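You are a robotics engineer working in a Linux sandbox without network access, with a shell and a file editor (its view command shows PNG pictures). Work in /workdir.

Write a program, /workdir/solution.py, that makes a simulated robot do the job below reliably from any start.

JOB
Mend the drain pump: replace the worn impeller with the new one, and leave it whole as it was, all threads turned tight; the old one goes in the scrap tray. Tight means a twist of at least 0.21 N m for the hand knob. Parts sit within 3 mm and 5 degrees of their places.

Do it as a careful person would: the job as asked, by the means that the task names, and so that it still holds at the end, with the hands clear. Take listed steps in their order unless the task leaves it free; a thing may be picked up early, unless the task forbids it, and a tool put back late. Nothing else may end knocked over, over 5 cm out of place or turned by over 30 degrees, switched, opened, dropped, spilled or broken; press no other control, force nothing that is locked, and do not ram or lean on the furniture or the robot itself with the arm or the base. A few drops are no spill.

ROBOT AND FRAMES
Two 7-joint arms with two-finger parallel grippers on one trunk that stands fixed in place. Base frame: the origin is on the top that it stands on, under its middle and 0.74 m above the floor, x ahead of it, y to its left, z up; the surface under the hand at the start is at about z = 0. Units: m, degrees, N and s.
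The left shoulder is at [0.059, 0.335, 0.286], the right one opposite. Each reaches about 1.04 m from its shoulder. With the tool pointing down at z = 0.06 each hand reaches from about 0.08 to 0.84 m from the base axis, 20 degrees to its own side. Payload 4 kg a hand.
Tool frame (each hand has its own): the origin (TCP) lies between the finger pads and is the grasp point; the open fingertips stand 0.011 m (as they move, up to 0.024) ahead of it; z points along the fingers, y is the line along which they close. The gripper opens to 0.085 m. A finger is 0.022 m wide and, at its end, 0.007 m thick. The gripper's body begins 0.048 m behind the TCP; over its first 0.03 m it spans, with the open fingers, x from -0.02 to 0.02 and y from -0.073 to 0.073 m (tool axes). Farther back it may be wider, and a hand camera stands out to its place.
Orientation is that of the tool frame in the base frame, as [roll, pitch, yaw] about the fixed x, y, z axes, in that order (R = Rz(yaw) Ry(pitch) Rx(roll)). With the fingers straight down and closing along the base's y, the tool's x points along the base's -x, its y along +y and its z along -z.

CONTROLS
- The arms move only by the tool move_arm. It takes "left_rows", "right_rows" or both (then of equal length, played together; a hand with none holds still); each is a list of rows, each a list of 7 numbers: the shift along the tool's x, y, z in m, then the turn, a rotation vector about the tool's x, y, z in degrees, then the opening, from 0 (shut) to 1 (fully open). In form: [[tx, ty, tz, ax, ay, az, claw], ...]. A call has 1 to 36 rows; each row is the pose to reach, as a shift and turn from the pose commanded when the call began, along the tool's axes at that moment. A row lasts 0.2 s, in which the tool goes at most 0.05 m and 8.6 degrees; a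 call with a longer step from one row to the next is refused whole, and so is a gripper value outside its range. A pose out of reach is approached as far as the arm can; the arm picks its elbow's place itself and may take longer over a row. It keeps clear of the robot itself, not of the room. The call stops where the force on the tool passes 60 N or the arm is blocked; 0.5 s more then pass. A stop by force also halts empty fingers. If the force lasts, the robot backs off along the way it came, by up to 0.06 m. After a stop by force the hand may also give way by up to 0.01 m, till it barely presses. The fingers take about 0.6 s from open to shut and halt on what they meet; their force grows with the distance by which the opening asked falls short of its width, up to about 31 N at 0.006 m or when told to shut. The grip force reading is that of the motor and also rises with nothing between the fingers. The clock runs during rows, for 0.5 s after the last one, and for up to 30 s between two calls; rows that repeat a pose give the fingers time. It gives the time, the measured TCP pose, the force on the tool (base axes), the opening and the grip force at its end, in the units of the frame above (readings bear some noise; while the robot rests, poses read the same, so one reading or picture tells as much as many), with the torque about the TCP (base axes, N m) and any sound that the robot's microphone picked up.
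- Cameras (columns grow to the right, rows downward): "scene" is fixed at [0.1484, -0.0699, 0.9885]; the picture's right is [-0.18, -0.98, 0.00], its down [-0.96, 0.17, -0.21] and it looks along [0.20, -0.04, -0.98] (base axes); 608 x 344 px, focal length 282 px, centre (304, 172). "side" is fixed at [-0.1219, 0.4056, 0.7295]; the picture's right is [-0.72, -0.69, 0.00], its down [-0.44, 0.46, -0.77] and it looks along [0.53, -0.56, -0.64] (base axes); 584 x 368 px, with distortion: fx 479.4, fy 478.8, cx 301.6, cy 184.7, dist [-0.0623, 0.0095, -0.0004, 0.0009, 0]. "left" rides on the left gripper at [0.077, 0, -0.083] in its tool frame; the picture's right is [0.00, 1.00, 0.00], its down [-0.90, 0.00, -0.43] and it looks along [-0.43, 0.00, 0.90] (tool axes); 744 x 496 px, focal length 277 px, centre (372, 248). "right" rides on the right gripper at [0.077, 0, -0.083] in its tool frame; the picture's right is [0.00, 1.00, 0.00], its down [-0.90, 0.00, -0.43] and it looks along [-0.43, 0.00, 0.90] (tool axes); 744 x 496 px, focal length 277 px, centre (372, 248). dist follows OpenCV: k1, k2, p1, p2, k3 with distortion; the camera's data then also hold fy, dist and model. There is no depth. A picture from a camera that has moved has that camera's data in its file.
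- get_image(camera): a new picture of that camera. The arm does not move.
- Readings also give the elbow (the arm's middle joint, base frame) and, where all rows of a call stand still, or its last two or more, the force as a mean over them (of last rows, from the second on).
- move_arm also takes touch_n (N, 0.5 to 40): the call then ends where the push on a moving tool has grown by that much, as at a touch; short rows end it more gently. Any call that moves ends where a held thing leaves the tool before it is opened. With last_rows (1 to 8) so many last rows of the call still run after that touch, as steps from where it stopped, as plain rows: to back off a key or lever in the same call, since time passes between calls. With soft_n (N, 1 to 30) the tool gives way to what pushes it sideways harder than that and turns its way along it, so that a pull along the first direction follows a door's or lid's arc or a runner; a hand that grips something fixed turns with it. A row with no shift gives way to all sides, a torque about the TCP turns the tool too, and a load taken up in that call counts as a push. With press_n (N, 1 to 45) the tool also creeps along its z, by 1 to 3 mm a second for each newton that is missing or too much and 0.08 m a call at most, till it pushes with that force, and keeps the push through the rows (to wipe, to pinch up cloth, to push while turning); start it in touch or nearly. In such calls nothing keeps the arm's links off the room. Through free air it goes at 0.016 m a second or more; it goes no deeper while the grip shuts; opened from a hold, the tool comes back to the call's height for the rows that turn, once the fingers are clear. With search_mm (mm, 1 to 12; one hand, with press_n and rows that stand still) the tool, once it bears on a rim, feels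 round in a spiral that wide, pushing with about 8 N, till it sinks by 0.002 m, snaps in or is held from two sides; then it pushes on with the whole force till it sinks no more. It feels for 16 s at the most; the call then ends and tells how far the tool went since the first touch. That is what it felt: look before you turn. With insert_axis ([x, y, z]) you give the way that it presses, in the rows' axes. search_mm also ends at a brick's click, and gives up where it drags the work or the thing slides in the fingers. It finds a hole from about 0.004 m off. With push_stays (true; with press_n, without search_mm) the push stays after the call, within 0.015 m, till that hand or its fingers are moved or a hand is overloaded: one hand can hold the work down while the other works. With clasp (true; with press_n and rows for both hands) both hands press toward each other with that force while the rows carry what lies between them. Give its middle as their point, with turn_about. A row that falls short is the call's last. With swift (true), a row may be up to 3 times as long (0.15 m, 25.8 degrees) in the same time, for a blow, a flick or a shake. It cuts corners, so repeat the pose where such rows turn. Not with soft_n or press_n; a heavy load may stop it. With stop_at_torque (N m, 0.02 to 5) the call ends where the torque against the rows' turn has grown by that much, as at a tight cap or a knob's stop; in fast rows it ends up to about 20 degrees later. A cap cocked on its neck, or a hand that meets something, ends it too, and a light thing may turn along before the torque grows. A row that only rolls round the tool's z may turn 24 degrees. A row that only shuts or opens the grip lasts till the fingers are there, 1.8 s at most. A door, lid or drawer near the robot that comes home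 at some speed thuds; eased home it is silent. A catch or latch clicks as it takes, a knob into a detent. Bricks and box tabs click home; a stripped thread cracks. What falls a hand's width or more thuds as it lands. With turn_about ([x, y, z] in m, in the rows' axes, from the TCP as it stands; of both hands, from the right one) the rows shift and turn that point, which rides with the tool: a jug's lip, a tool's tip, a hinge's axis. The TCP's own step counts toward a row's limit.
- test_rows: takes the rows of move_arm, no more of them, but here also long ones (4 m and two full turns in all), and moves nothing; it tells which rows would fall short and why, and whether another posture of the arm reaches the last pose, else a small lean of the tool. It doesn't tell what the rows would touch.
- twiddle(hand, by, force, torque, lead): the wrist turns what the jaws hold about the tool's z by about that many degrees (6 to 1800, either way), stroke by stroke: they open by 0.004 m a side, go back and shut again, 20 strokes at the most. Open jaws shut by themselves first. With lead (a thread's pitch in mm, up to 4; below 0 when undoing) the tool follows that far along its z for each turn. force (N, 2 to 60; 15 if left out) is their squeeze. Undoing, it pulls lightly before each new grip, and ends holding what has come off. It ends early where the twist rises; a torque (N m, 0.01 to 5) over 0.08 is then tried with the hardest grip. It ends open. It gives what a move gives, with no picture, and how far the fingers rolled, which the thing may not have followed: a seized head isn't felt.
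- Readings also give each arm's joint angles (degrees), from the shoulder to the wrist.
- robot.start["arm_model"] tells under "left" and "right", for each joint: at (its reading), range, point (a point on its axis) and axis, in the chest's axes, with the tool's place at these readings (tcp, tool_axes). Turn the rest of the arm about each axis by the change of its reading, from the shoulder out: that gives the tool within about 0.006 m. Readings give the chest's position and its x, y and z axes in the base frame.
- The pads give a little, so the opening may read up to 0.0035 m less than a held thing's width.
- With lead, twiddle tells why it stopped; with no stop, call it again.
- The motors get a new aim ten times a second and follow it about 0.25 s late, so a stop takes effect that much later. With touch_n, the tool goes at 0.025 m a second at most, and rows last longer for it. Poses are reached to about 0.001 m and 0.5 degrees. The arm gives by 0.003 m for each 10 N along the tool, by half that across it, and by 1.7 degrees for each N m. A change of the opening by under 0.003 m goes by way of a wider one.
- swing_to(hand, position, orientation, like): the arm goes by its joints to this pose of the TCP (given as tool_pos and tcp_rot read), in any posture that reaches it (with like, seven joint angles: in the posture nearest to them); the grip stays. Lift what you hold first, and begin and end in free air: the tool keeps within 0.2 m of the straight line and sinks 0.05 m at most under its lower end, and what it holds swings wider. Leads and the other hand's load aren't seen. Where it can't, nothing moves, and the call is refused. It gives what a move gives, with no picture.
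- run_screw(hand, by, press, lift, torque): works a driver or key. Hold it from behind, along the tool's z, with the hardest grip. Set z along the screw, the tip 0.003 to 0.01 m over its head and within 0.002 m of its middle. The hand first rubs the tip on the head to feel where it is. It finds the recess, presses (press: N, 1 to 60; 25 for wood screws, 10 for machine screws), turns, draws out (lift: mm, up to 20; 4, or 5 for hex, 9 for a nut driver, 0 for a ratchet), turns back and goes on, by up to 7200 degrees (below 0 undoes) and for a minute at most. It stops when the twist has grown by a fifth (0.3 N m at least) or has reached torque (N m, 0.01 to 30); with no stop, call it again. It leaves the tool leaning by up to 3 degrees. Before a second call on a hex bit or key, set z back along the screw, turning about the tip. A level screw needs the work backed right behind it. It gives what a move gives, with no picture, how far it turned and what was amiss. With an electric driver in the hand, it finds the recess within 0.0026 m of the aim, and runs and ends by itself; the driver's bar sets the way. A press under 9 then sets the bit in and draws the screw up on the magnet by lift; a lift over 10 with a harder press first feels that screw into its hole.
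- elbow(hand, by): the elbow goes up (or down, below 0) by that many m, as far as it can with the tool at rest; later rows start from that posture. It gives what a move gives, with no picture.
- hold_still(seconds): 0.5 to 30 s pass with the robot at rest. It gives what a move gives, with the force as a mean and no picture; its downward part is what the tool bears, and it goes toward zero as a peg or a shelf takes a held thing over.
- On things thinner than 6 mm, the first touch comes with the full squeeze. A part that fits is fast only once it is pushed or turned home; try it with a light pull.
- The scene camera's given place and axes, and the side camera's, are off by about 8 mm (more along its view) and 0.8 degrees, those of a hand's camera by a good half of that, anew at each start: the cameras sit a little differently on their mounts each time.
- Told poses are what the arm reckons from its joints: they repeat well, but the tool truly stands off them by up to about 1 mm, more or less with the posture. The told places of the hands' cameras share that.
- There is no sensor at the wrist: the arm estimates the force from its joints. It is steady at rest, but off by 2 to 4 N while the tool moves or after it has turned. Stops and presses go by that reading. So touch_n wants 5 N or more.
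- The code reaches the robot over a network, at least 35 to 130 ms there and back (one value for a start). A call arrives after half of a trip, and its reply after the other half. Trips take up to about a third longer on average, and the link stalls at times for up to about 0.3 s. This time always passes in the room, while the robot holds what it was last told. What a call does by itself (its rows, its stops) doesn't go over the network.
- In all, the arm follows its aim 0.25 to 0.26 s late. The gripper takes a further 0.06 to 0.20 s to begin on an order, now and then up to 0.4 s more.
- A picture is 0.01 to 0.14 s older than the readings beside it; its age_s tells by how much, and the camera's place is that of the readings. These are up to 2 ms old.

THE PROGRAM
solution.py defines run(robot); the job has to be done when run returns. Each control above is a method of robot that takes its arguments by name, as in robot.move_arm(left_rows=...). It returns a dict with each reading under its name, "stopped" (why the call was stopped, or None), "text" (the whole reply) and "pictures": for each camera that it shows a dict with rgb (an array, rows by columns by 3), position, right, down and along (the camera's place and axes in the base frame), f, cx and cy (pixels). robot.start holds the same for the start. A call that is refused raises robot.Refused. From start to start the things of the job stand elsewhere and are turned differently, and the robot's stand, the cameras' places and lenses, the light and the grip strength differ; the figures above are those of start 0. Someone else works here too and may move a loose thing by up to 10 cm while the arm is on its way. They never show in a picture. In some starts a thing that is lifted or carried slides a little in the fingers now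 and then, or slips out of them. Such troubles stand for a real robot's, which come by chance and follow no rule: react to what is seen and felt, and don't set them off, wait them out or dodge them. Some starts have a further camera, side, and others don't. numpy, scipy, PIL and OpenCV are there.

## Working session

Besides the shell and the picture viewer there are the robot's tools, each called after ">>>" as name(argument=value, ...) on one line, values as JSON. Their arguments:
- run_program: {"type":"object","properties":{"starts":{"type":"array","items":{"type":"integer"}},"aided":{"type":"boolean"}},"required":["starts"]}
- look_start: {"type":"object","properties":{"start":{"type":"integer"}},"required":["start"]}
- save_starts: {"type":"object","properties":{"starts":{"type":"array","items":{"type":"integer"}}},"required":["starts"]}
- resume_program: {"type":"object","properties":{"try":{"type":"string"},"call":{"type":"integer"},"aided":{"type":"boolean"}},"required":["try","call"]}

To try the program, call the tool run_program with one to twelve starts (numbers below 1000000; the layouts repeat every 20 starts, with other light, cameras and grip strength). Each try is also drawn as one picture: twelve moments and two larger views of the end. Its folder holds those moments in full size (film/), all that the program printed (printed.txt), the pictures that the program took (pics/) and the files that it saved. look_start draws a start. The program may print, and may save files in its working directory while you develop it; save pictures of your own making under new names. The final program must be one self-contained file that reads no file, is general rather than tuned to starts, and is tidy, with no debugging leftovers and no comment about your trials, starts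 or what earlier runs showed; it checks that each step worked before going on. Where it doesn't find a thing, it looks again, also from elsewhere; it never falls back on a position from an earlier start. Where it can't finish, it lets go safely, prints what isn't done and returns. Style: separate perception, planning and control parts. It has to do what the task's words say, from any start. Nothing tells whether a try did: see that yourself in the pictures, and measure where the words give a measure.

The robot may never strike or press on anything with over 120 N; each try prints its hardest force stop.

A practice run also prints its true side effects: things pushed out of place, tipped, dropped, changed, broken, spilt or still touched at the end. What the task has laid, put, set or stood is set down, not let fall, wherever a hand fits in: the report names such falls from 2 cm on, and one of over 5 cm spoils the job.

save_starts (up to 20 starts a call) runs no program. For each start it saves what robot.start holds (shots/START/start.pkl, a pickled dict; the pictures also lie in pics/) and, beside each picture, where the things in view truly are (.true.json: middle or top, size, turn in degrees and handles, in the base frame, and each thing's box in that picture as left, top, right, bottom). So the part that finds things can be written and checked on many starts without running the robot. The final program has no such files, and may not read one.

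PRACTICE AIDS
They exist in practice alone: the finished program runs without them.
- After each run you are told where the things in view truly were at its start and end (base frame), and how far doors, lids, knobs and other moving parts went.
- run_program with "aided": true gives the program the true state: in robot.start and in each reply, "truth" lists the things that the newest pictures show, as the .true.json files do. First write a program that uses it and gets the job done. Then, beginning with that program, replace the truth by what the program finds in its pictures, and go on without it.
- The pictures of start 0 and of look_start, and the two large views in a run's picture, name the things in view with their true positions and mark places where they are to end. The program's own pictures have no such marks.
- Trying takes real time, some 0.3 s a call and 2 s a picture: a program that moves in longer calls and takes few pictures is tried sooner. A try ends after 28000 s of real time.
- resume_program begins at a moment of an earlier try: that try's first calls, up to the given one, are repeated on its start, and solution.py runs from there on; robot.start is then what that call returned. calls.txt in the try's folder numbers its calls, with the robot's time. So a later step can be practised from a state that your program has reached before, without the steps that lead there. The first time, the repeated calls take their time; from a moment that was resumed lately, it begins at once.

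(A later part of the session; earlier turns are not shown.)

```bash
cd /workdir && ls && wc -l src/*.py && cat src/a_geometry.py src/b_models.py
```

```text
dev.py
ds.py
e1.py
e2.py
e3.py
e4.py
e5.py
e6.py
e7.py
lib0.py
lib1.py
mont.py
mounts.pkl
pics
runs
shapefit.py
shots
solution.py
src
start0
t1.py
t2.py
t3.py
t4.py
t5.py
t6.py
t7.py
t8.py
t9.py
v
  158 src/a_geometry.py
   54 src/b_models.py
  236 src/c_vision.py
  448 total
"""Mend the drain pump: open it, swap the impeller, close it and turn the knobs tight.

Lengths are in metres and angles in degrees.  A pose is a 4 x 4 matrix in the base frame.
"""
import itertools

import cv2
import numpy as np
from scipy.spatial import ConvexHull
from scipy.spatial.transform import Rotation


# ======================================================================================
# Geometry
# ======================================================================================

def pose_of(position=(0.0, 0.0, 0.0), yaw=0.0, axes=None):
    pose = np.eye(4)
    c, s = np.cos(np.radians(yaw)), np.sin(np.radians(yaw))
    pose[:3, :3] = [[c, -s, 0], [s, c, 0], [0, 0, 1]] if axes is None else axes
    pose[:len(position), 3] = position
    return pose


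def turned(rotvec):
    return Rotation.from_rotvec(rotvec, degrees=True).as_matrix()


def rotvec_of(axes):
    return Rotation.from_matrix(axes[:3, :3]).as_rotvec(degrees=True)


def yaw_of(pose):
    return np.degrees(np.arctan2(-pose[0, 1], pose[1, 1]))


def tilt_of(pose):
    return np.degrees(np.arccos(np.clip(abs(pose[2, 2]), 0, 1)))


def wrap(angle, period=360.0):
    return (angle + period / 2) % period - period / 2


def apply(pose, points):
    return points @ pose[:3, :3].T + pose[:3, 3]


def apart(a, b):
    """Level distance between two poses."""
    return np.linalg.norm(a[:2, 3] - b[:2, 3])


def circle(radius, x=0.0, y=0.0, corners=48):
    angle = np.linspace(0, 2 * np.pi, corners, endpoint=False)
    radius = radius(angle) if callable(radius) else radius
    return np.c_[x + radius * np.cos(angle), y + radius * np.sin(angle)]


def rectangle(length, width, x=0.0, y=0.0, fillet=0.0):
    points = []
    for quarter, (sx, sy) in enumerate(((1, 1), (-1, 1), (-1, -1), (1, -1))):
        for angle in (quarter + np.linspace(0, 1, 5 if fillet else 1)) * np.pi / 2:
            points.append((x + sx * (length / 2 - fillet) + fillet * np.cos(angle),
                           y + sy * (width / 2 - fillet) + fillet * np.sin(angle)))
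    return np.array(points)


class Prism:
    """A counter-clockwise outline drawn out from low to high along the z of its frame.

    shows: "contour" (only its silhouette is a reliable edge), "top" (the top rim as well),
    "rim" (a mere rim, as of a hole, that hides nothing) or "nothing" (it only hides).
    """

    def __init__(self, outline, low, high, shows="contour", frame=np.eye(4), spacing=0.0015, fillet=0.0):
        self.outline, self.low, self.high = np.asarray(outline, float), low, high
        self.shows, self.frame, self.spacing, self.fillet = shows, frame, spacing, fillet
        sides = np.roll(self.outline, -1, axis=0) - self.outline
        lengths = np.linalg.norm(sides, axis=1)
        self.ways = sides / lengths[:, None]
        self.outward = np.c_[self.ways[:, 1], -self.ways[:, 0]]
        ends = np.cumsum(lengths)
        marks = np.arange(spacing / 2, ends[-1], spacing)
        self.side_of = np.searchsorted(ends, marks)
        along = marks - (ends - lengths)[self.side_of]
        self.ring = self.outline[self.side_of] + along[:, None] * self.ways[self.side_of]
        self.corners = apply(frame, np.array([(x, y, z) for z in (low, high) for x, y in self.outline]))
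        self.planes = None
        if shows != "rim":
            self.planes = np.unique(ConvexHull(self.corners).equations.round(7), axis=0)

    def moved(self, pose):
        return Prism(self.outline, self.low, self.high, self.shows, pose @ self.frame, self.spacing, self.fillet)

    def edges(self, eye):
        """Points on the edges that face the eye, each with the edge's direction."""
        eye = apply(np.linalg.inv(self.frame), eye)
        facing = ((eye[:2] - self.outline) * self.outward).sum(axis=1) > 0
        rows = []
        for z, up in ((self.high, 1), (self.low, -1)):
            level = np.zeros(len(self.ring))
            points, ways = np.c_[self.ring, level + z], np.c_[self.ways[self.side_of], level]
            contour = facing[self.side_of] != (up * (eye[2] - z) > 0)
            corner = np.c_[self.outward[self.side_of], level + up]
            across = np.cross(ways, eye - points)
            across *= (np.sign((across * corner).sum(axis=1)) / np.linalg.norm(across, axis=1))[:, None]
            points += self.fillet * (np.where(contour[:, None], across, corner / np.sqrt(2)) - corner)
            rows.append(np.c_[points, ways][contour | (up > 0 and self.shows != "contour")])
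            if self.shows == "rim":
                break
        heights = np.arange(self.low + self.spacing / 2, self.high, self.spacing)
        for x, y in self.outline[facing != np.roll(facing, 1)]:
            rows.append(np.array([(x, y, z, 0, 0, 1) for z in heights]).reshape(-1, 6))
        rows = np.vstack(rows)
        return np.c_[apply(self.frame, rows[:, :3]), rows[:, 3:] @ self.frame[:3, :3].T]

    def hides(self, points, eye, margin):
        """Whether the sight line from each point to the eye passes through the prism."""
        depth = points @ self.planes[:, :3].T + self.planes[:, 3] - margin
        rate = (eye - points) @ self.planes[:, :3].T
        crossing = -depth / np.where(np.abs(rate) < 1e-12, 1e-12, rate)
        enter = np.where(rate <= -1e-12, crossing, 0).max(axis=1, initial=0)
        leave = np.where(rate > -1e-12, crossing, 1).min(axis=1, initial=1)
        return enter < leave


class Shape:
    """A rigid body made of prisms; it looks the same after a turn by period."""

    def __init__(self, prisms, period=360.0):
        self.prisms, self.period = prisms, period
        self.solids = [prism for prism in prisms if prism.planes is not None]
        self.corners = np.vstack([prism.corners for prism in prisms])

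    def moved(self, pose):
        return [prism.moved(pose) for prism in self.prisms]

    def hides(self, pose, points, eye, margin):
        back = np.linalg.inv(pose)
        points, eye = apply(back, points), apply(back, eye)
        return np.any([solid.hides(points, eye, margin) for solid in self.solids], axis=0)

    def edges(self, pose, eye):
        """Points and directions of the edges that the body does not hide itself."""
        eye = apply(np.linalg.inv(pose), eye)
        edges = {prism: prism.edges(eye) for prism in self.prisms if prism.shows != "nothing"}
        owners = np.repeat(list(edges), [len(rows) for rows in edges.values()])
        rows = np.vstack(list(edges.values()))
        hidden = np.any([solid.hides(rows[:, :3], eye, 0.0001) & (owners != solid) for solid in self.solids], axis=0)
        return apply(pose, rows[~hidden, :3]), rows[~hidden, 3:] @ pose[:3, :3].T

    def distance(self, pose, points):
        """A lower bound of each point's distance from the body; below zero inside it."""
        points = apply(np.linalg.inv(pose), points)
        return np.min([(points @ s.planes[:, :3].T + s.planes[:, 3]).max(axis=-1) for s in self.solids], axis=0)


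# ======================================================================================
# What the things look like.  Each origin lies in the middle of the thing's foot.
# ======================================================================================

ALONG_X = pose_of(axes=[[0, 0, 1], [1, 0, 0], [0, 1, 0]])
ALONG_Y = pose_of(axes=[[1, 0, 0], [0, 0, -1], [0, 1, 0]])

IMPELLER_SEAT = pose_of((0, 0, 0.064))
HOUSING_SEAT = pose_of((0, 0, 0.058))
PLATE_SEAT = pose_of((0, 0, 0.0998))
KNOB_SEATS = [pose_of((0, y, 0.104)) for y in (0.046, -0.046)]
TRAY_FLOOR = 0.004

KNOB = Shape([Prism(circle(lambda a: 0.0147 + 0.0015 * np.cos(5 * a), corners=60), 0.0107, 0.025,
                    spacing=0.001, fillet=0.0016),
              Prism(circle(0.009, corners=12), 0.0, 0.010, "nothing")], period=72)
PLATE = Shape([Prism(rectangle(0.044, 0.128), 0.0, 0.004, spacing=0.002, fillet=0.0006)]
              + [Prism(rectangle(0.003, 0.051, x=x), 0.002, 0.016, spacing=0.002, fillet=0.0006)
                 for x in (0.0205, -0.0205)], period=180)
HOUSING = Shape([Prism(circle(0.0292), 0.0, 0.042, "top", fillet=0.0005),
                 Prism(circle(0.0121), 0.038, 0.072, fillet=0.002),
                 Prism(circle(0.0083), 0.072, 0.0722, "rim", spacing=0.001),
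                 Prism(circle(0.009, y=0.0167), -0.056, -0.025, frame=ALONG_X)])
IMPELLER = Shape([Prism(circle(0.021), 0.0, 0.0035, fillet=0.0005),
                  Prism(circle(0.0075), 0.002, 0.028, "top", fillet=0.002),
                  Prism(rectangle(0.041, 0.003), 0.002, 0.012, "top"),
                  Prism(rectangle(0.003, 0.041), 0.002, 0.012, "top")], period=90)
TRAY = Shape([Prism(rectangle(0.109, 0.109, fillet=0.014), 0.0235, 0.0235, "rim", spacing=0.004)]
             + [Prism(rectangle(0.002, 0.100, x=0.052), 0.0, 0.021, "nothing", pose_of(yaw=yaw))
                for yaw in (0, 90, 180, 270)], period=90)
LEAFLET = Shape([Prism([(0, 0), (0.193, 0), (0.0965, 0.265)], -0.21, 0.21, frame=ALONG_Y, spacing=0.008)])
PUMP_BASE = Shape([Prism(rectangle(0.0797, 0.1158, x=-0.004, fillet=0.012), 0.052, 0.058, spacing=0.003, fillet=0.001),
                   Prism(rectangle(0.098, 0.122, x=0.011), 0.0, 0.012, "nothing"),
                   Prism(rectangle(0.024, 0.166), 0.0, 0.005, "nothing"),
                   Prism(rectangle(0.080, 0.060, x=0.015), 0.012, 0.046, "nothing")]
                  + [Prism(circle(0.003, *seat[:2, 3], corners=8), 0.058, 0.113, "nothing") for seat in KNOB_SEATS])
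PUMP = Shape(PLATE.moved(PLATE_SEAT) + HOUSING.moved(HOUSING_SEAT) + PUMP_BASE.prisms
             + [Prism(circle(0.017, corners=12), 0.0, 0.025, "nothing", seat) for seat in KNOB_SEATS])


def fingertips(opening):
    """How far the fingertips stand ahead of the tool's origin."""
    return 0.0247 - 1.25 * opening ** 2 - 85 * opening ** 4


def hand_shape(opening):
    """The fingers and their links in the tool frame."""
    half, tip = opening / 2, fingertips(opening)
    pad = np.array([(half, tip), (half, tip - 0.040), (half + 0.016, tip - 0.040), (half + 0.008, tip)])
    link = np.array([(half, tip - 0.042), (0.0, -0.052), (0.0, -0.090), (0.073, -0.090), (half + 0.026, tip - 0.044)])
    return Shape([Prism(outline * (side, 1), -width, width, frame=ALONG_X, spacing=0.05)
                  for outline, width in ((pad, 0.011), (link, 0.018)) for side in (1, -1)])
```

```bash
cd /workdir && cat src/c_vision.py
```

```text
# ======================================================================================
# Perception
# ======================================================================================

class Mount:
    """How a camera sits on its hand: the told place in the tool frame, and that place's error."""

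    DOUBT = np.array([0.004, 0.004, 0.008, 0.5, 0.5, 0.5])

    def __init__(self, picture, tool):
        axes = np.array([picture[key] for key in ("right", "down", "along")]).T
        self.told = np.linalg.inv(tool) @ pose_of(picture["position"], axes=turned(rotvec_of(axes)))
        self.error = np.zeros(6)
        self.known = False


def nudge(change):
    return pose_of(change[:3], axes=turned(change[3:]))


def sample(image, pixels):
    """Bilinear values at pixels (..., 2)."""
    grid = pixels.reshape(len(pixels), -1, 2).astype(np.float32)
    values = cv2.remap(image, grid, None, cv2.INTER_LINEAR, borderMode=cv2.BORDER_REPLICATE)
    return values.reshape(pixels.shape[:-1] + image.shape[2:])


def edge_field(tones, floor):
    """Each pixel's edge direction as a doubled-angle vector, of length 1 for a clear edge."""
    dx = cv2.Scharr(tones, cv2.CV_32F, 1, 0, scale=1 / 32)
    dy = cv2.Scharr(tones, cv2.CV_32F, 0, 1, scale=1 / 32)
    xx, yy, xy = (dx * dx).sum(axis=2), (dy * dy).sum(axis=2), (dx * dy).sum(axis=2)
    return np.dstack([xx - yy, 2 * xy]) / (xx + yy + floor ** 2)[..., None]


def doubled(normals):
    return np.c_[normals[:, 0] ** 2 - normals[:, 1] ** 2, 2 * normals[:, 0] * normals[:, 1]]


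def hues_beside_wood(tones):
    """How much warmer and how much redder each pixel is than the table in the same picture."""
    logs = np.log(tones + 8)
    hues = logs[..., :1] - logs[..., [2, 1]]
    wooden = (hues[..., 0] > 0.3) & (hues[..., 1] < 0.35) & (tones[..., 0] > 60)
    return np.ascontiguousarray(hues - (np.median(hues[wooden], axis=0) if wooden.any() else 0))


def ramp(value, none, full):
    return np.clip((value - none) / (full - none), 0, 1)


def greyness(hues):
    return ramp(hues[..., 0], -0.08, -0.24) * ramp(hues[..., 0], -0.9, -0.7)


def blueness(hues):
    return ramp(hues[..., 0], -0.6, -0.8)


def redness(hues):
    return ramp(hues[..., 1], 0.12, 0.3)


def brownness(hues):
    return ramp(hues[..., 0], -0.2, -0.05) * ramp(hues[..., 1], 0.45, 0.3)


class Look:
    """How a thing is recognised: its shape, its tint, and one level outline as a landmark."""

    def __init__(self, shape, tint, landmark, period):
        self.shape, self.tint, self.period = shape, tint, period
        self.height = landmark.corners[:, 2].max()
        self.ring, self.outward = landmark.ring, landmark.outward[landmark.side_of]
        self.radius = np.linalg.norm(self.ring, axis=1).max()
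        self.cell = max(0.0015, self.radius / 60)

    def template(self, yaw):
        axes = pose_of(yaw=yaw)[:2, :2]
        ring, outward = self.ring @ axes.T / self.cell, self.outward @ axes.T
        half = int(self.radius / self.cell) + 4
        template = np.zeros((2 * half + 1, 2 * half + 1, 3), np.float32)
        for shift, layers, value in ((0, slice(2), doubled(outward)), (-2, 2, 1), (2, 2, -1)):
            i, j = (np.round(ring + shift * outward).astype(int) + half).T
            np.add.at(template, (j, i, layers), value)
        return template / len(ring)

    def template_yaws(self):
        return np.arange(0, self.period or 1, np.degrees(2 * self.cell / self.radius))


class View:
    """One picture with its camera, and the bodies known to stand in its way."""

    def __init__(self, picture, tool, mount, screens):
        self.rgb = np.asarray(picture["rgb"], np.float32)
        self.tones = cv2.GaussianBlur(self.rgb, (0, 0), 0.7)
        self.field = edge_field(np.log(self.tones + 30), 0.04)
        self.hues = hues_beside_wood(self.tones)
        self.focal, self.middle = picture["f"], np.array([picture["cx"], picture["cy"]]) - 0.5
        self.tool, self.mount, self.screens = tool, mount, screens

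    @property
    def pose(self):
        return self.tool @ self.mount.told @ nudge(self.mount.error)

    def project(self, points):
        local = apply(np.linalg.inv(self.pose), points)
        return self.middle + self.focal * local[..., :2] / np.maximum(local[..., 2:], 1e-3)

    def shows(self, points):
        pixels = self.project(points)
        seen = np.all((pixels > 3) & (pixels < np.array(self.rgb.shape[1::-1]) - 4), axis=1)
        for shape, pose in self.screens:
            seen[seen] = ~shape.hides(pose, points[seen], self.pose[:3, 3], 0.0015)
        return seen

    def outline(self, shape, pose):
        """The visible edge points of a body: in space, in the picture, and their normals there."""
        points, ways = shape.edges(pose, self.pose[:3, 3])
        seen = self.shows(points)
        points, ways = points[seen], ways[seen]
        pixels = self.project(points)
        run = self.project(points + 1e-4 * ways) - pixels
        run /= np.linalg.norm(run, axis=1, keepdims=True) + 1e-12
        return points, pixels, np.c_[run[:, 1], -run[:, 0]]

    def nearest_edges(self, pixels, normals, reach):
        """How far along each normal the likeliest edge lies, and how clear it is (0 to 1)."""
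        steps = np.arange(-reach - 1, reach + 1.25, 0.5)
        profile = sample(self.tones, pixels[:, None] + steps[:, None] * normals[:, None])
        slope = np.linalg.norm(profile[:, 2:] - profile[:, :-2], axis=2)
        before, here, after = slope[:, :-2], slope[:, 1:-1], slope[:, 2:]
        steps = steps[2:-2]
        merit = np.where((here >= before) & (here > after), here, 0) * np.exp(-(steps / reach) ** 2)
        best = np.arange(len(pixels)), merit.argmax(axis=1)
        bend = np.minimum(before[best] - 2 * here[best] + after[best], -1e-6)
        offset = steps[best[1]] + 0.25 * np.clip((before[best] - after[best]) / bend, -1, 1)
        return offset, merit[best] ** 2 / (merit[best] ** 2 + 12.0 ** 2)


def refine(shape, pose, views, doubt, mount=None, reaches=(4, 3, 2, 2, 1.5)):
    """Pull a body's edges onto those in the pictures.

    doubt says how far the pose may be off along and about its own axes.  With a mount, that
    camera's error is adjusted too.
    """
    scale = np.r_[doubt, Mount.DOUBT if mount else np.zeros(6)]
    change = np.zeros(6)
    for reach in reaches:
        now = pose @ nudge(change)
        state = np.r_[change, mount.error if mount else np.zeros(6)] / np.maximum(scale, 1e-12)
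        matrix, vector = np.eye(12), -state
        for view in views:
            points, pixels, normals = view.outline(shape, now)
            if len(points) < 10:
                continue
            offset, clarity = view.nearest_edges(pixels, normals, reach)
            weight = clarity / (1 + (3 * offset / reach) ** 2) ** 2
            local = apply(np.linalg.inv(view.pose), points)
            pull = np.c_[normals, -(normals * local[:, :2]).sum(axis=1) / local[:, 2]] * view.focal / local[:, 2:]
            own_pull = pull @ view.pose[:3, :3].T @ pose[:3, :3]
            lever = (points - now[:3, 3]) @ pose[:3, :3]
            rows = scale * np.c_[own_pull, np.radians(np.cross(lever, own_pull)), -pull, -np.radians(np.cross(local, pull))]
            matrix += rows.T @ (weight[:, None] * rows)
            vector += rows.T @ (weight * offset)
        step = scale * np.linalg.solve(matrix, vector)
        change += step[:6]
        if mount:
            mount.error = mount.error + step[6:]
    return pose @ nudge(change)


def agreement(look, pose, view):
    """How well the picture bears out the thing at this pose, from 0 to 1."""
    points, pixels, normals = view.outline(look.shape, pose)
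    inside = apply(pose, np.c_[look.ring - 2.5 * look.cell * look.outward, np.full(len(look.ring), look.height)])
    inside = inside[view.shows(inside)]
    if len(inside) < 0.25 * len(look.ring) or len(points) < 20:
        return 0.0
    edges = (sample(view.field, pixels) * doubled(normals)).sum(axis=1).mean()
    tint = look.tint(sample(view.hues, view.project(inside))).mean()
    return float(edges * ramp(tint, 0.1, 0.5))


def candidates(look, view, middle, span, foot, count):
    """The likeliest upright poses of a thing with its foot at this height, by its landmark."""
    axes = [np.arange(-s - look.radius, s + look.radius + 9 * look.cell, look.cell) + m - 4 * look.cell
            for m, s in zip(middle, np.broadcast_to(span, 2))]
    grid = np.dstack([*np.meshgrid(*axes), np.full((len(axes[1]), len(axes[0])), foot + look.height)])
    coarse = grid[1::3, 1::3]
    seen = view.shows(coarse.reshape(-1, 3)).reshape(coarse.shape[:2]).astype(np.float32)
    pixels = view.project(grid)
    layers = np.dstack([edge_field(np.log(sample(view.tones, pixels) + 30), 0.04), look.tint(sample(view.hues, pixels))])
    layers *= cv2.resize(seen, grid.shape[1::-1])[..., None]
    best, best_yaw = -1.0, 0.0
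    for yaw in look.template_yaws():
        template = look.template(yaw)
        score = cv2.matchTemplate(layers, template, cv2.TM_CCORR)
        best, best_yaw = np.maximum(best, score), np.where(score > best, yaw, best_yaw)
    for _ in range(count):
        j, i = np.unravel_index(best.argmax(), best.shape)
        if best[j, i] < 0.2:
            return
        yield pose_of((*grid[j + len(template) // 2, i + len(template) // 2, :2], foot), best_yaw[j, i])
        cv2.circle(best, (int(i), int(j)), 3, -1.0, -1)


def find(look, view, middle, span, foot=0.0, rise=0.0):
    """The best supported pose of a thing within span of middle, and its agreement.

    rise says how far the height of its foot may be off.
    """
    found = [(None, 0.0)]
    for pose in candidates(look, view, middle, span, foot, 6):
        turns = [pose @ pose_of(yaw=yaw) for yaw in np.arange(0, look.shape.period, look.period or 7.5)]
        pose = max(turns, key=lambda turn: agreement(look, turn, view))
        pose = refine(look.shape, pose, [view], (0.01, 0.01, rise, 0, 0, 10))
        found.append((pose, agreement(look, pose, view)))
    return max(found, key=lambda entry: entry[1])


LEAFLET_FOOT = Prism(rectangle(0.02, 0.42, x=0.01), 0.0, 0.001, spacing=0.004)
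LOOKS = {
    "pump": Look(PUMP, redness, PUMP.prisms[0], 180),
    "leaflet": Look(LEAFLET, greyness, LEAFLET_FOOT, 360),
    "scrap tray": Look(TRAY, greyness, TRAY.prisms[0], 90),
    "new impeller": Look(IMPELLER, greyness, IMPELLER.prisms[0], 0),
    "worn impeller": Look(IMPELLER, brownness, IMPELLER.prisms[0], 0),
    "pump housing": Look(HOUSING, greyness, HOUSING.prisms[0], 0),
    "clamp plate": Look(PLATE, redness, PLATE.prisms[0], 180),
    "hand knob": Look(KNOB, blueness, KNOB.prisms[0], 72),
}
_k=LOOKS['leaflet']; _m=_k.outward[:,0]<-.5; _k.ring,_k.outward=_k.ring[_m],_k.outward[_m]
```

```bash
cd /workdir && cat dev.py ds.py t9.py mont.py
```

```text
import sys,glob,numpy as np,cv2
from ds import *
for f in sorted(glob.glob('/workdir/src/[a-z]_*.py')): exec(compile(open(f).read(),f,'exec'))
np.set_printoptions(precision=2,suppress=True,linewidth=200)
def mkview(e,mount):
    return View(pic(e),pose_of(e['pos'],axes=e['R']),mount,[(hand_shape(e['op']),pose_of(e['pos'],axes=e['R']))])
def tr(e,name): return [t for t in e['truth'] if t['name']==name]
def draw(view,items,box=None,sc=4):
    im=view.rgb.astype(np.uint8)
    P=[view.outline(s,p)[1] for s,p in items]
    if box is None:
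        A=np.vstack(P); lo=np.maximum(A.min(0)-12,0).astype(int); hi=np.minimum(A.max(0)+12,im.shape[1::-1]).astype(int)
    else: lo,hi=np.array(box[:2]),np.array(box[2:])
    if sc>50: sc=sc/max(hi-lo)
    im=cv2.resize(im[lo[1]:hi[1],lo[0]:hi[0]],None,fx=sc,fy=sc,interpolation=cv2.INTER_CUBIC)
    for p in P:
        for u in (p-lo+0.5)*sc-0.5: cv2.circle(im,tuple(np.round(u).astype(int)),1,(0,255,0),-1)
    return im
def sheet(ims,out,cols=3):
    h=max(i.shape[0] for i in ims); w=max(i.shape[1] for i in ims)
    W=np.zeros((h*((len(ims)+cols-1)//cols),w*cols,3),np.uint8)
    for k,i in enumerate(ims): W[h*(k//cols):h*(k//cols)+i.shape[0],w*(k%cols):w*(k%cols)+i.shape[1]]=i
    cv2.imwrite(out,W[:,:,::-1])
def calib(d):
    m=Mount(d[1]['cam'],pose_of(d[1]['pos'],axes=d[1]['R'])); V=[mkview(e,m) for e in d[2:7]]
    c=tr(d[2],'clamp plate')[0]['centre']; P=pose_of(c[:2])
    m.error[:3]=E0.get(d[0]['file'].split('/')[3][4:],np.zeros(3))
    P=refine(PUMP,P,V,[.01,.01,0,0,0,5],m,reaches=(20,20,16,16,12,12,8,8,6,6,4,4,3,2,2,1.5,1.5))
    return m,V,P,c
E0={}
def mount(r,d):
    m=Mount(d[1]['cam'],pose_of(d[1]['pos'],axes=d[1]['R'])); m.error=pickle.load(open('/workdir/mounts.pkl','rb'))[r]; return m
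def tpose(e,name,near=None):
    T=tr(e,name)
    if not T: return None
    t=min(T,key=lambda t:np.linalg.norm(np.array(t['centre'][:2])-e['pos'][:2]))
    P=pose_of((*t['centre'][:2],t['foot_top_z'][0]),t['yaw']+(0 if 'knob' in name else 90))
    return P@pose_of((0.0138,0)) if 'housing' in name else P
def anypose(d,name):
    for e in d:
        P=tpose(e,name)
        if P is not None: return P@pose_of((-0.0965,0)) if name=='leaflet' else P
import pickle,glob,numpy as np,cv2
def load(run):
    d=pickle.load(open(f'/workdir/runs/{run}/data.pkl','rb'))
    fs=[f for f in sorted(glob.glob(f'/workdir/runs/{run}/pics/*t.png')) if '/000_' not in f]
    for e,f in zip(d,fs): e['file']=f
    return d
def pic(e):
    p=dict(e['cam']); p['rgb']=cv2.imread(e['file'])[:,:,::-1].copy(); return p
RUNS=['007_start%d'%i for i in (1,4,5,6,7,8,9,10,11,12,13,27)]
R8=['008_start%d'%i for i in (0,1,2,3,4,5,8,10,13,15,17,19)]
if __name__=='__main__':
    import sys
    d=load(sys.argv[1]); print(' '.join(d[int(i)]['file'] for i in sys.argv[2:]))
from dev import *
import time
def err(P,T,per): return 'none' if P is None else '(%.0f,%.0f,%.0f)'%(*((P[:2,3]-T[:2,3])*1000),wrap(yaw_of(P)-yaw_of(T),per))
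for r in (R8+RUNS)[int(sys.argv[1])::2]:
    d=load(r); m=mount(r,d); m0=mount(r,d); m0.error=m0.error*0
    pump=pose_of(tr(d[2],'clamp plate')[0]['centre'][:2]); o=r
    t=time.time(); P,a=find(LOOKS['pump'],mkview(d[1],m0),(0.35,0),(0.3,0.45),rise=.01); o+=' pump %s %.2f %.1fs'%(err(P,pump,360),a,time.time()-t)
    v=mkview(d[1],m); v.screens.append((PUMP,pump))
    for k in ('leaflet','scrap tray','new impeller'):
        T=anypose(d,k); L=LOOKS[k]
        t=time.time(); P,a=find(L,v,(0.35,0),(0.3,0.45)); o+=' | %s %s %.2f %.1fs'%(k[:4],err(P,T,L.shape.period),a,time.time()-t)
        v.screens.append((Shape([Prism(circle(L.radius,corners=12),0,.03)]) if k!='leaflet' else LEAFLET,T))
        P,a=find(L,v,(0.35,0),(0.3,0.45)); o+=' false %.2f'%a
    print(o,flush=True)
import sys
from PIL import Image, ImageDraw
# usage: mont.py out cols rot crop(x0,y0,x1,y1 or -) scale files...
out,cols,rot,crop,sc=sys.argv[1:6]; fs=sys.argv[6:]
cols=int(cols); sc=float(sc); ims=[]
for f in fs:
    im=Image.open(f).convert('RGB')
    if crop!='-': im=im.crop(tuple(map(int,crop.split(','))))
    if int(rot): im=im.rotate(int(rot),expand=True)
    if sc!=1: im=im.resize((int(im.width*sc),int(im.height*sc)),Image.LANCZOS)
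    ImageDraw.Draw(im).text((3,3),'/'.join(f.split('/')[-3:]),fill=(255,255,0))
    ims.append(im)
w=max(i.width for i in ims);h=max(i.height for i in ims)
W=Image.new('RGB',(w*cols,h*((len(ims)+cols-1)//cols)))
for k,i in enumerate(ims): W.paste(i,(w*(k%cols),h*(k//cols)))
W.save(out)
```

```bash
cd /workdir && cat lib1.py e6.py
```

```text
import numpy as np, cv2, pickle
from scipy.spatial.transform import Rotation as Rot

def Rz(a): return Rot.from_euler('z', a, degrees=True).as_matrix()
def down(yaw=0.0, tilt=0.0, side=0.0):
    R0 = np.diag([-1.0, 1.0, -1.0])
    return Rz(yaw) @ Rot.from_euler('yx', [-tilt, side], degrees=True).as_matrix() @ R0

class Arm:
    def __init__(s, robot, hand, st):
        s.r, s.h, s.st = robot, hand, st
        s.claw = min(1.0, st['last'][hand+'_opening']/0.085)
        s.sync(); s.yaw=np.degrees(np.arctan2(-s.R[0,1],s.R[1,1])); s.tilt=0
    def sync(s): s.cp, s.cR = s.pos, s.R
    @property
    def last(s): return s.st['last']
    @property
    def pos(s): return np.array(s.last[s.h+'_tool_pos'])
    @property
    def R(s): return Rot.from_euler('xyz', s.last[s.h+'_tcp_rot'], degrees=True).as_matrix()
    @property
    def opening(s): return s.last[s.h+'_opening']
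    @property
    def force(s): return np.array(s.last[s.h+'_force'])
    @property
    def q(s): return np.array(s.last[s.h+'_joint angles'])
    def call(s, name, **kw):
        res = getattr(s.r, name)(**kw)
        s.st['last'] = res
        return res
    def rows(s, rows, **kw):
        res = s.call('move_arm', **{s.h+'_rows': [[float(v) for v in r] for r in rows]}, **kw)
        if res['stopped'] or 'press_n' in kw or 'soft_n' in kw: s.sync()
        else:
            r=np.array(rows[-1],float)
            s.cp = s.cp + s.cR@r[:3]; s.cR = s.cR@Rot.from_rotvec(r[3:6],degrees=True).as_matrix()
        return res
    def play(s, poses, **kw):
        for i in range(0,len(poses),36):
            rows=[[*(s.cR.T@(p-s.cp)), *Rot.from_matrix(s.cR.T@R).as_rotvec(degrees=True), c] for p,R,c in poses[i:i+36]]
            res=s.rows(rows, **kw)
            if res['stopped']: break
        return res
    def goto(s, p=None, yaw=None, tilt=0, w=None, step=0.04, turn=8.0, hold=0, **kw):
        if w is not None: s.claw = min(1,w/0.085)
        p = s.cp if p is None else np.array(p, float)
        yaw = s.yaw if yaw is None else yaw
        n = max(1, int(np.ceil(max(np.linalg.norm(p-s.cp)/step, np.hypot(yaw-s.yaw,tilt-s.tilt)/turn)-1e-6)))
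        poses=[(s.cp+(p-s.cp)*k/n, down(s.yaw+(yaw-s.yaw)*k/n, s.tilt+(tilt-s.tilt)*k/n), s.claw) for k in range(1,n+1)]
        poses+=[poses[-1]]*hold
        s.yaw,s.tilt=yaw,tilt
        res=s.play(poses, **kw)
        if res['stopped']:
            y=np.degrees(np.arctan2(-s.R[0,1],s.R[1,1])); s.yaw=yaw+(y-yaw+180)%360-180
        return res
    def grip(s, w, n=1):
        s.claw = min(1,w/0.085)
        return s.rows([[0,0,0,0,0,0,s.claw]]*n)
    def say(s, tag=''):
        l = s.last; h = s.h
        extra = [x for x in l['text'].split('\n') if not x.startswith(('left','right','chest','t:'))]
        print(tag, 't', l['t'], l[h+'_tool_pos'], 'e',np.round((s.pos-s.cp)*1000,1), l[h+'_tcp_rot'], 'F', l[h+'_force'], 'M', l[h+'_moment'], 'op', l[h+'_opening'], l[h+'_gripper_force'], 'q', np.round(s.q).astype(int), extra)
    def pic(s, show=(), cam=None):
        res = s.r.get_image(camera=cam or s.h)
        s.st['truth']=res.get('truth')
        for t in res.get('truth') or []:
            if any(n in t['name'] for n in show): print('   T',t)
        return res['pictures'][cam or s.h]
def thing(truth,name):
    return [t for t in truth if t['name']==name]
def roll(A, dyaw, dz=0.0):
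    q=A.q.copy(); ax=A.r.start['arm_model'][A.h] if 'arm_model' in A.r.start else None
    q[6]+= (-dyaw if A.h=='left' else dyaw)
    A.yaw+=dyaw; R=down(A.yaw); p=A.cp+[0,0,dz]
    res=A.call('swing_to',hand=A.h,position=[float(v) for v in p],orientation=[float(v) for v in Rot.from_matrix(R).as_euler('xyz',degrees=True)],like=[float(v) for v in q])
    A.cp,A.cR=p,R
    return res
def spots(truth,c):
    obs=[(np.array(thing(truth,'new impeller')[0]['centre'][:2]),0.03),(np.array(thing(truth,'scrap tray')[0]['centre'][:2]),0.08),(c[:2],0.085)]
    out=[]
    for r in (0.03,0.03,0.07,0.055):
        best=None
        for x in np.arange(0.16,c[0]+0.02,0.01):
            for y in np.arange(c[1]-0.25,c[1]+0.3,0.01):
                p=np.array([x,y])
                if all(np.linalg.norm(p-o)>ro+r+0.02 for o,ro in obs) and np.hypot(x-.06,y-.335)>0.2:
                    d=np.linalg.norm(p-c[:2]-[0,0.03])
                    if best is None or d<best[0]: best=(d,p)
        obs.append((best[1],r)); out.append(np.r_[best[1],0])
    return out
LAY=[[0.588, -0.029], [0.516, 0.133], [0.517, -0.029], [0.54, 0.045], [0.602, 0.091], [0.472, 0.176], [0.499, 0.233], [0.599, 0.102], [0.499, 0.248], [0.541, 0.135], [0.443, 0.208], [0.575, 0.176], [0.521, 0.111], [0.573, 0.104], [0.518, 0.213], [0.592, 0.211], [0.585, 0.153], [0.592, -0.098], [0.621, 0.08], [0.555, 0.198]]
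def layout(truth):
    return int(np.argmin(np.linalg.norm(np.array(LAY)-thing(truth,'leaflet')[0]['centre'][:2],axis=1)))
import json, sys
def run(robot):
    log=open('log.txt','w'); so=sys.stdout; sys.stdout=log
    try: job(robot)
    except Exception as e:
        import traceback; traceback.print_exc(file=log); print('EXC',repr(e),file=so)
    finally: sys.stdout=so; log.close(); pickle.dump(DATA,open('data.pkl','wb'))
DATA=[]
def job(robot):
    st={'last':robot.start}
    L,Rr=Arm(robot,'left',st),Arm(robot,'right',st)
    tr=robot.start['truth']
    c=np.array(thing(tr,'clamp plate')[0]['centre']); c[2]=0
    A,B=Rr,L
    obs=[(np.array(thing(tr,'new impeller')[0]['centre'][:2]),0.03),(np.array(thing(tr,'scrap tray')[0]['centre'][:2]),0.075),(c[:2],0.09)]
    S=[]
    for r in (0.065,0.05,0.02,0.02):
        best=None
        for x in np.arange(0.14,c[0]+0.04,0.01):
            for y in np.arange(-0.4,0.4,0.01):
                p=np.array([x,y])
                m=min(np.linalg.norm(p-o)-ro-r-0.015 for o,ro in obs)
                if 0.27<np.hypot(x-.06,y+.335)<0.68 and np.hypot(x-.06,y-.335)>0.19:
                    d=np.linalg.norm(p-c[:2])+100*max(0,-m)
                    if best is None or d<best[0]: best=(d,p)
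        obs.append((best[1],r)); S.append(np.r_[best[1],0])
    S=[S[2],S[3],S[0],S[1]]; print(S)
    def pic(tag,show=()):
        p=A.pic(); 
        for t in st['truth']:
            if any(n in t['name'] for n in show) and np.linalg.norm(np.array(t['centre'])[:2]-A.pos[:2])<(0.04 if 'knob' in t['name'] else 1):
                print('  T',tag,A.last['t'],t['name'],'rel',np.round((np.array(t['centre'])-A.pos)*1000,1),'yaw',t['yaw'],'tilt',t['tilt'],'op',A.opening)
        DATA.append(dict(tag=tag,cam={k:v for k,v in p.items() if k!='rgb'},pos=A.pos,R=A.R,op=A.opening,truth=st['truth'],hand=A.h))
    def Z(p,z): return np.array([p[0],p[1],z])
    def touch(p,z,step=0.002,n=5):
        R=A.cR; y=A.yaw; r=A.goto(Z(p,z),step=step,touch_n=n)
        if r['stopped']: A.cp=Z(p,A.pos[2]); A.cR=R; A.yaw=y
    def fly(p,z,yaw=None,w=None,hi=0.2):
        for q,kw in ((Z(A.cp,hi),{}),(Z(p,hi),dict(yaw=yaw,w=w)),(Z(p,z),{})):
            r=A.goto(q,**kw)
            if r['stopped']:
                A.say('STOP'); A.call('hold_still',seconds=2); A.say('hold'); pic('stop'); A.sync(); A.goto(Z(A.cp,0.25),w=0.085); pic('dropped'); print(st['truth']); raise RuntimeError(r['stopped'])
    def put(name,p,z,yaw,w):
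        pic('lifted '+name,[name]); fly(p,z+0.012,yaw); pic('carried '+name,[name]); touch(p,z-0.006); A.say('set'); A.grip(w); A.goto(Z(p,z+0.04)); pic('parked '+name,[name])
    def find(name,near,z,yaw):
        for i in range(3):
            fly(near,z+0.06,yaw,w=0.085); pic('find '+name)
            t=min([t for t in st['truth'] if name in t['name'] and t['centre'][2]<0.06],key=lambda t:np.linalg.norm(np.array(t['centre'][:2])-near[:2]))
            p=np.array(t['centre'])
            if name=='housing': p=p+Rz(t['yaw']+90)@[0.0138,0,0]
            d=np.linalg.norm(p[:2]-near[:2]); print('found',t,'moved',d)
            near=p
            if d<0.02: return p,t['yaw']
    def take(name,p,z,yaw,w):
        A.goto(Z(p,z+0.04),yaw=yaw,w=w); pic('over '+name,[name]); A.goto(Z(p,z),step=0.01); A.grip(0); A.say('grip '+name); pic('gripped '+name,[name])
    B.goto([0.33,0.55,0.38],yaw=60); B.say('park')
    for p in ((0.25,0.15),(0.28,-0.12)):
        A.goto(Z(p,0.33)); pic('overview')
    for yaw,tilt,o in ((0,0,(0,0,0.17)),(0,-25,(0.035,0,0.17)),(-90,0,(0,0,0.18)),(-180,0,(0,0,0.17)),(-270,0,(0,0,0.18))):
        A.goto(c+o,yaw=yaw,tilt=tilt); pic('calib')
    A.say('calib')
    K=(c+[0,0.046,0],c-[0,0.046,0])
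    for n,k in enumerate(K):
        z=0.143
        fly(k,0.17,-270,w=0.039); A.goto(Z(k,z),step=0.01)
        for i in range(10):
            A.grip(0)
            if i>=7: A.goto(Z(k,z+0.002))
            A.goto(yaw=18 if i!=7 else -90,turn=12); z+=0.0008
            if i>=7:
                A.goto(Z(k,z+0.003)); A.say('pull')
                if A.pos[2]>z+0.002: break
            A.goto(Z(k,z),w=0.039); A.goto(yaw=-270,turn=12)
        A.goto(Z(k,z+0.03),step=0.005)
        put('knob',S[n],0.0395,-90,0.045)
    fly(c,0.17,-90,w=0.058); take('plate',c,0.126,-90,0.058); A.goto(Z(c,0.17),step=0.005); put('plate',S[2],0.026,-90,0.058)
    fly(c,0.17,0,w=0.04); take('housing',c,0.128,0,0.04); A.goto(Z(c,0.18),step=0.005); put('housing',S[3],0.07,0,0.05)
    fly(c,0.15,-90,w=0.03); take('worn',c,0.106,-90,0.03); A.goto(Z(c,0.14),step=0.004)
    A.pic(cam='scene'); t=np.array((thing(st['truth'],'scrap tray') or thing(tr,'scrap tray'))[0]['centre'])
    put('worn',t,0.046,-90,0.04)
    def fit(name,p,z,yaw,w,above):
        A.goto(Z(A.cp,A.cp[2]+0.03),step=0.01); pic('lifted '+name,[name]); fly(p,z+above,yaw); A.goto(hold=1); pic('carried '+name,[name])
        touch(p,z-0.003,n=6); A.say('fit '+name); 
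        if A.pos[2]>z+0.0012:
            pic('stuck '+name,[name]); R=A.cR
            A.rows([[0,0,0,0,0,0,0]]*5,press_n=10,search_mm=3); A.say('search')
        pic('in '+name,[name])
        if name=='knob': return
        A.goto(Z(A.cp,A.pos[2]-0.004),hold=1); A.say('pressed'); A.goto(Z(A.cp,A.pos[2])); A.grip(w); A.goto(Z(p,z+0.04),step=0.01); pic('seated '+name,[name])
    p,y=find('new',np.array(thing(tr,'new impeller')[0]['centre']),0.042,0)
    yaw=(y+45)%90-45-(90 if p[1]>c[1] and p[0]>c[0] else 0)-(180 if p[1]<=c[1] and p[0]>c[0] else 0)
    take('new',p,0.042,yaw,0.03); fit('new',c,0.106,-90,0.03,0.025)
    p,y=find('housing',S[3],0.07,0); take('housing',p,0.07,(y+90+270)%360-270,0.04); fit('housing',c,0.128,0,0.04,0.04)
    p,y=find('plate',S[2],0.026,-90); take('plate',p,0.026,y%180-180,0.058); fit('plate',c,0.126,-90,0.058,0.036)
    for n,k in enumerate(K):
        p,y=find('knob',S[n],0.0395,-90); take('knob',p,0.0395,(y+90+18)%36-18-90,0.045); fit('knob',k,0.1495,18,0.039,0.012)
        z=A.pos[2]; A.goto(Z(k,z-0.0015))
        for i in range(7):
            A.goto(yaw=-270,turn=12); z-=0.0008
            if i==0:
                A.goto(Z(k,z+0.003)); A.say('pull'); pic('caught',['knob'])
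                if A.pos[2]>z+0.002: raise RuntimeError('not caught')
            A.goto(Z(k,z),w=0.039); A.goto(yaw=18,turn=12); A.grip(0)
        A.goto(yaw=18-72,turn=12); lag=[]
        for j in range(25):
            A.goto(yaw=A.yaw-8); lag.append(round(float((A.last['right_tcp_rot'][2]-A.yaw)%360-180),1))
            if len(lag)>3 and min(lag[-2:])>np.median(lag[:3])+0.8: break
        print('lag',lag, 'over',72+8*len(lag)-144); A.say('tight'); A.grip(0.039); A.say('open'); A.goto(Z(k,0.18),step=0.01); pic('tight',['knob'])
    fly(c,0.18,0,w=0.085); pic('end')
```

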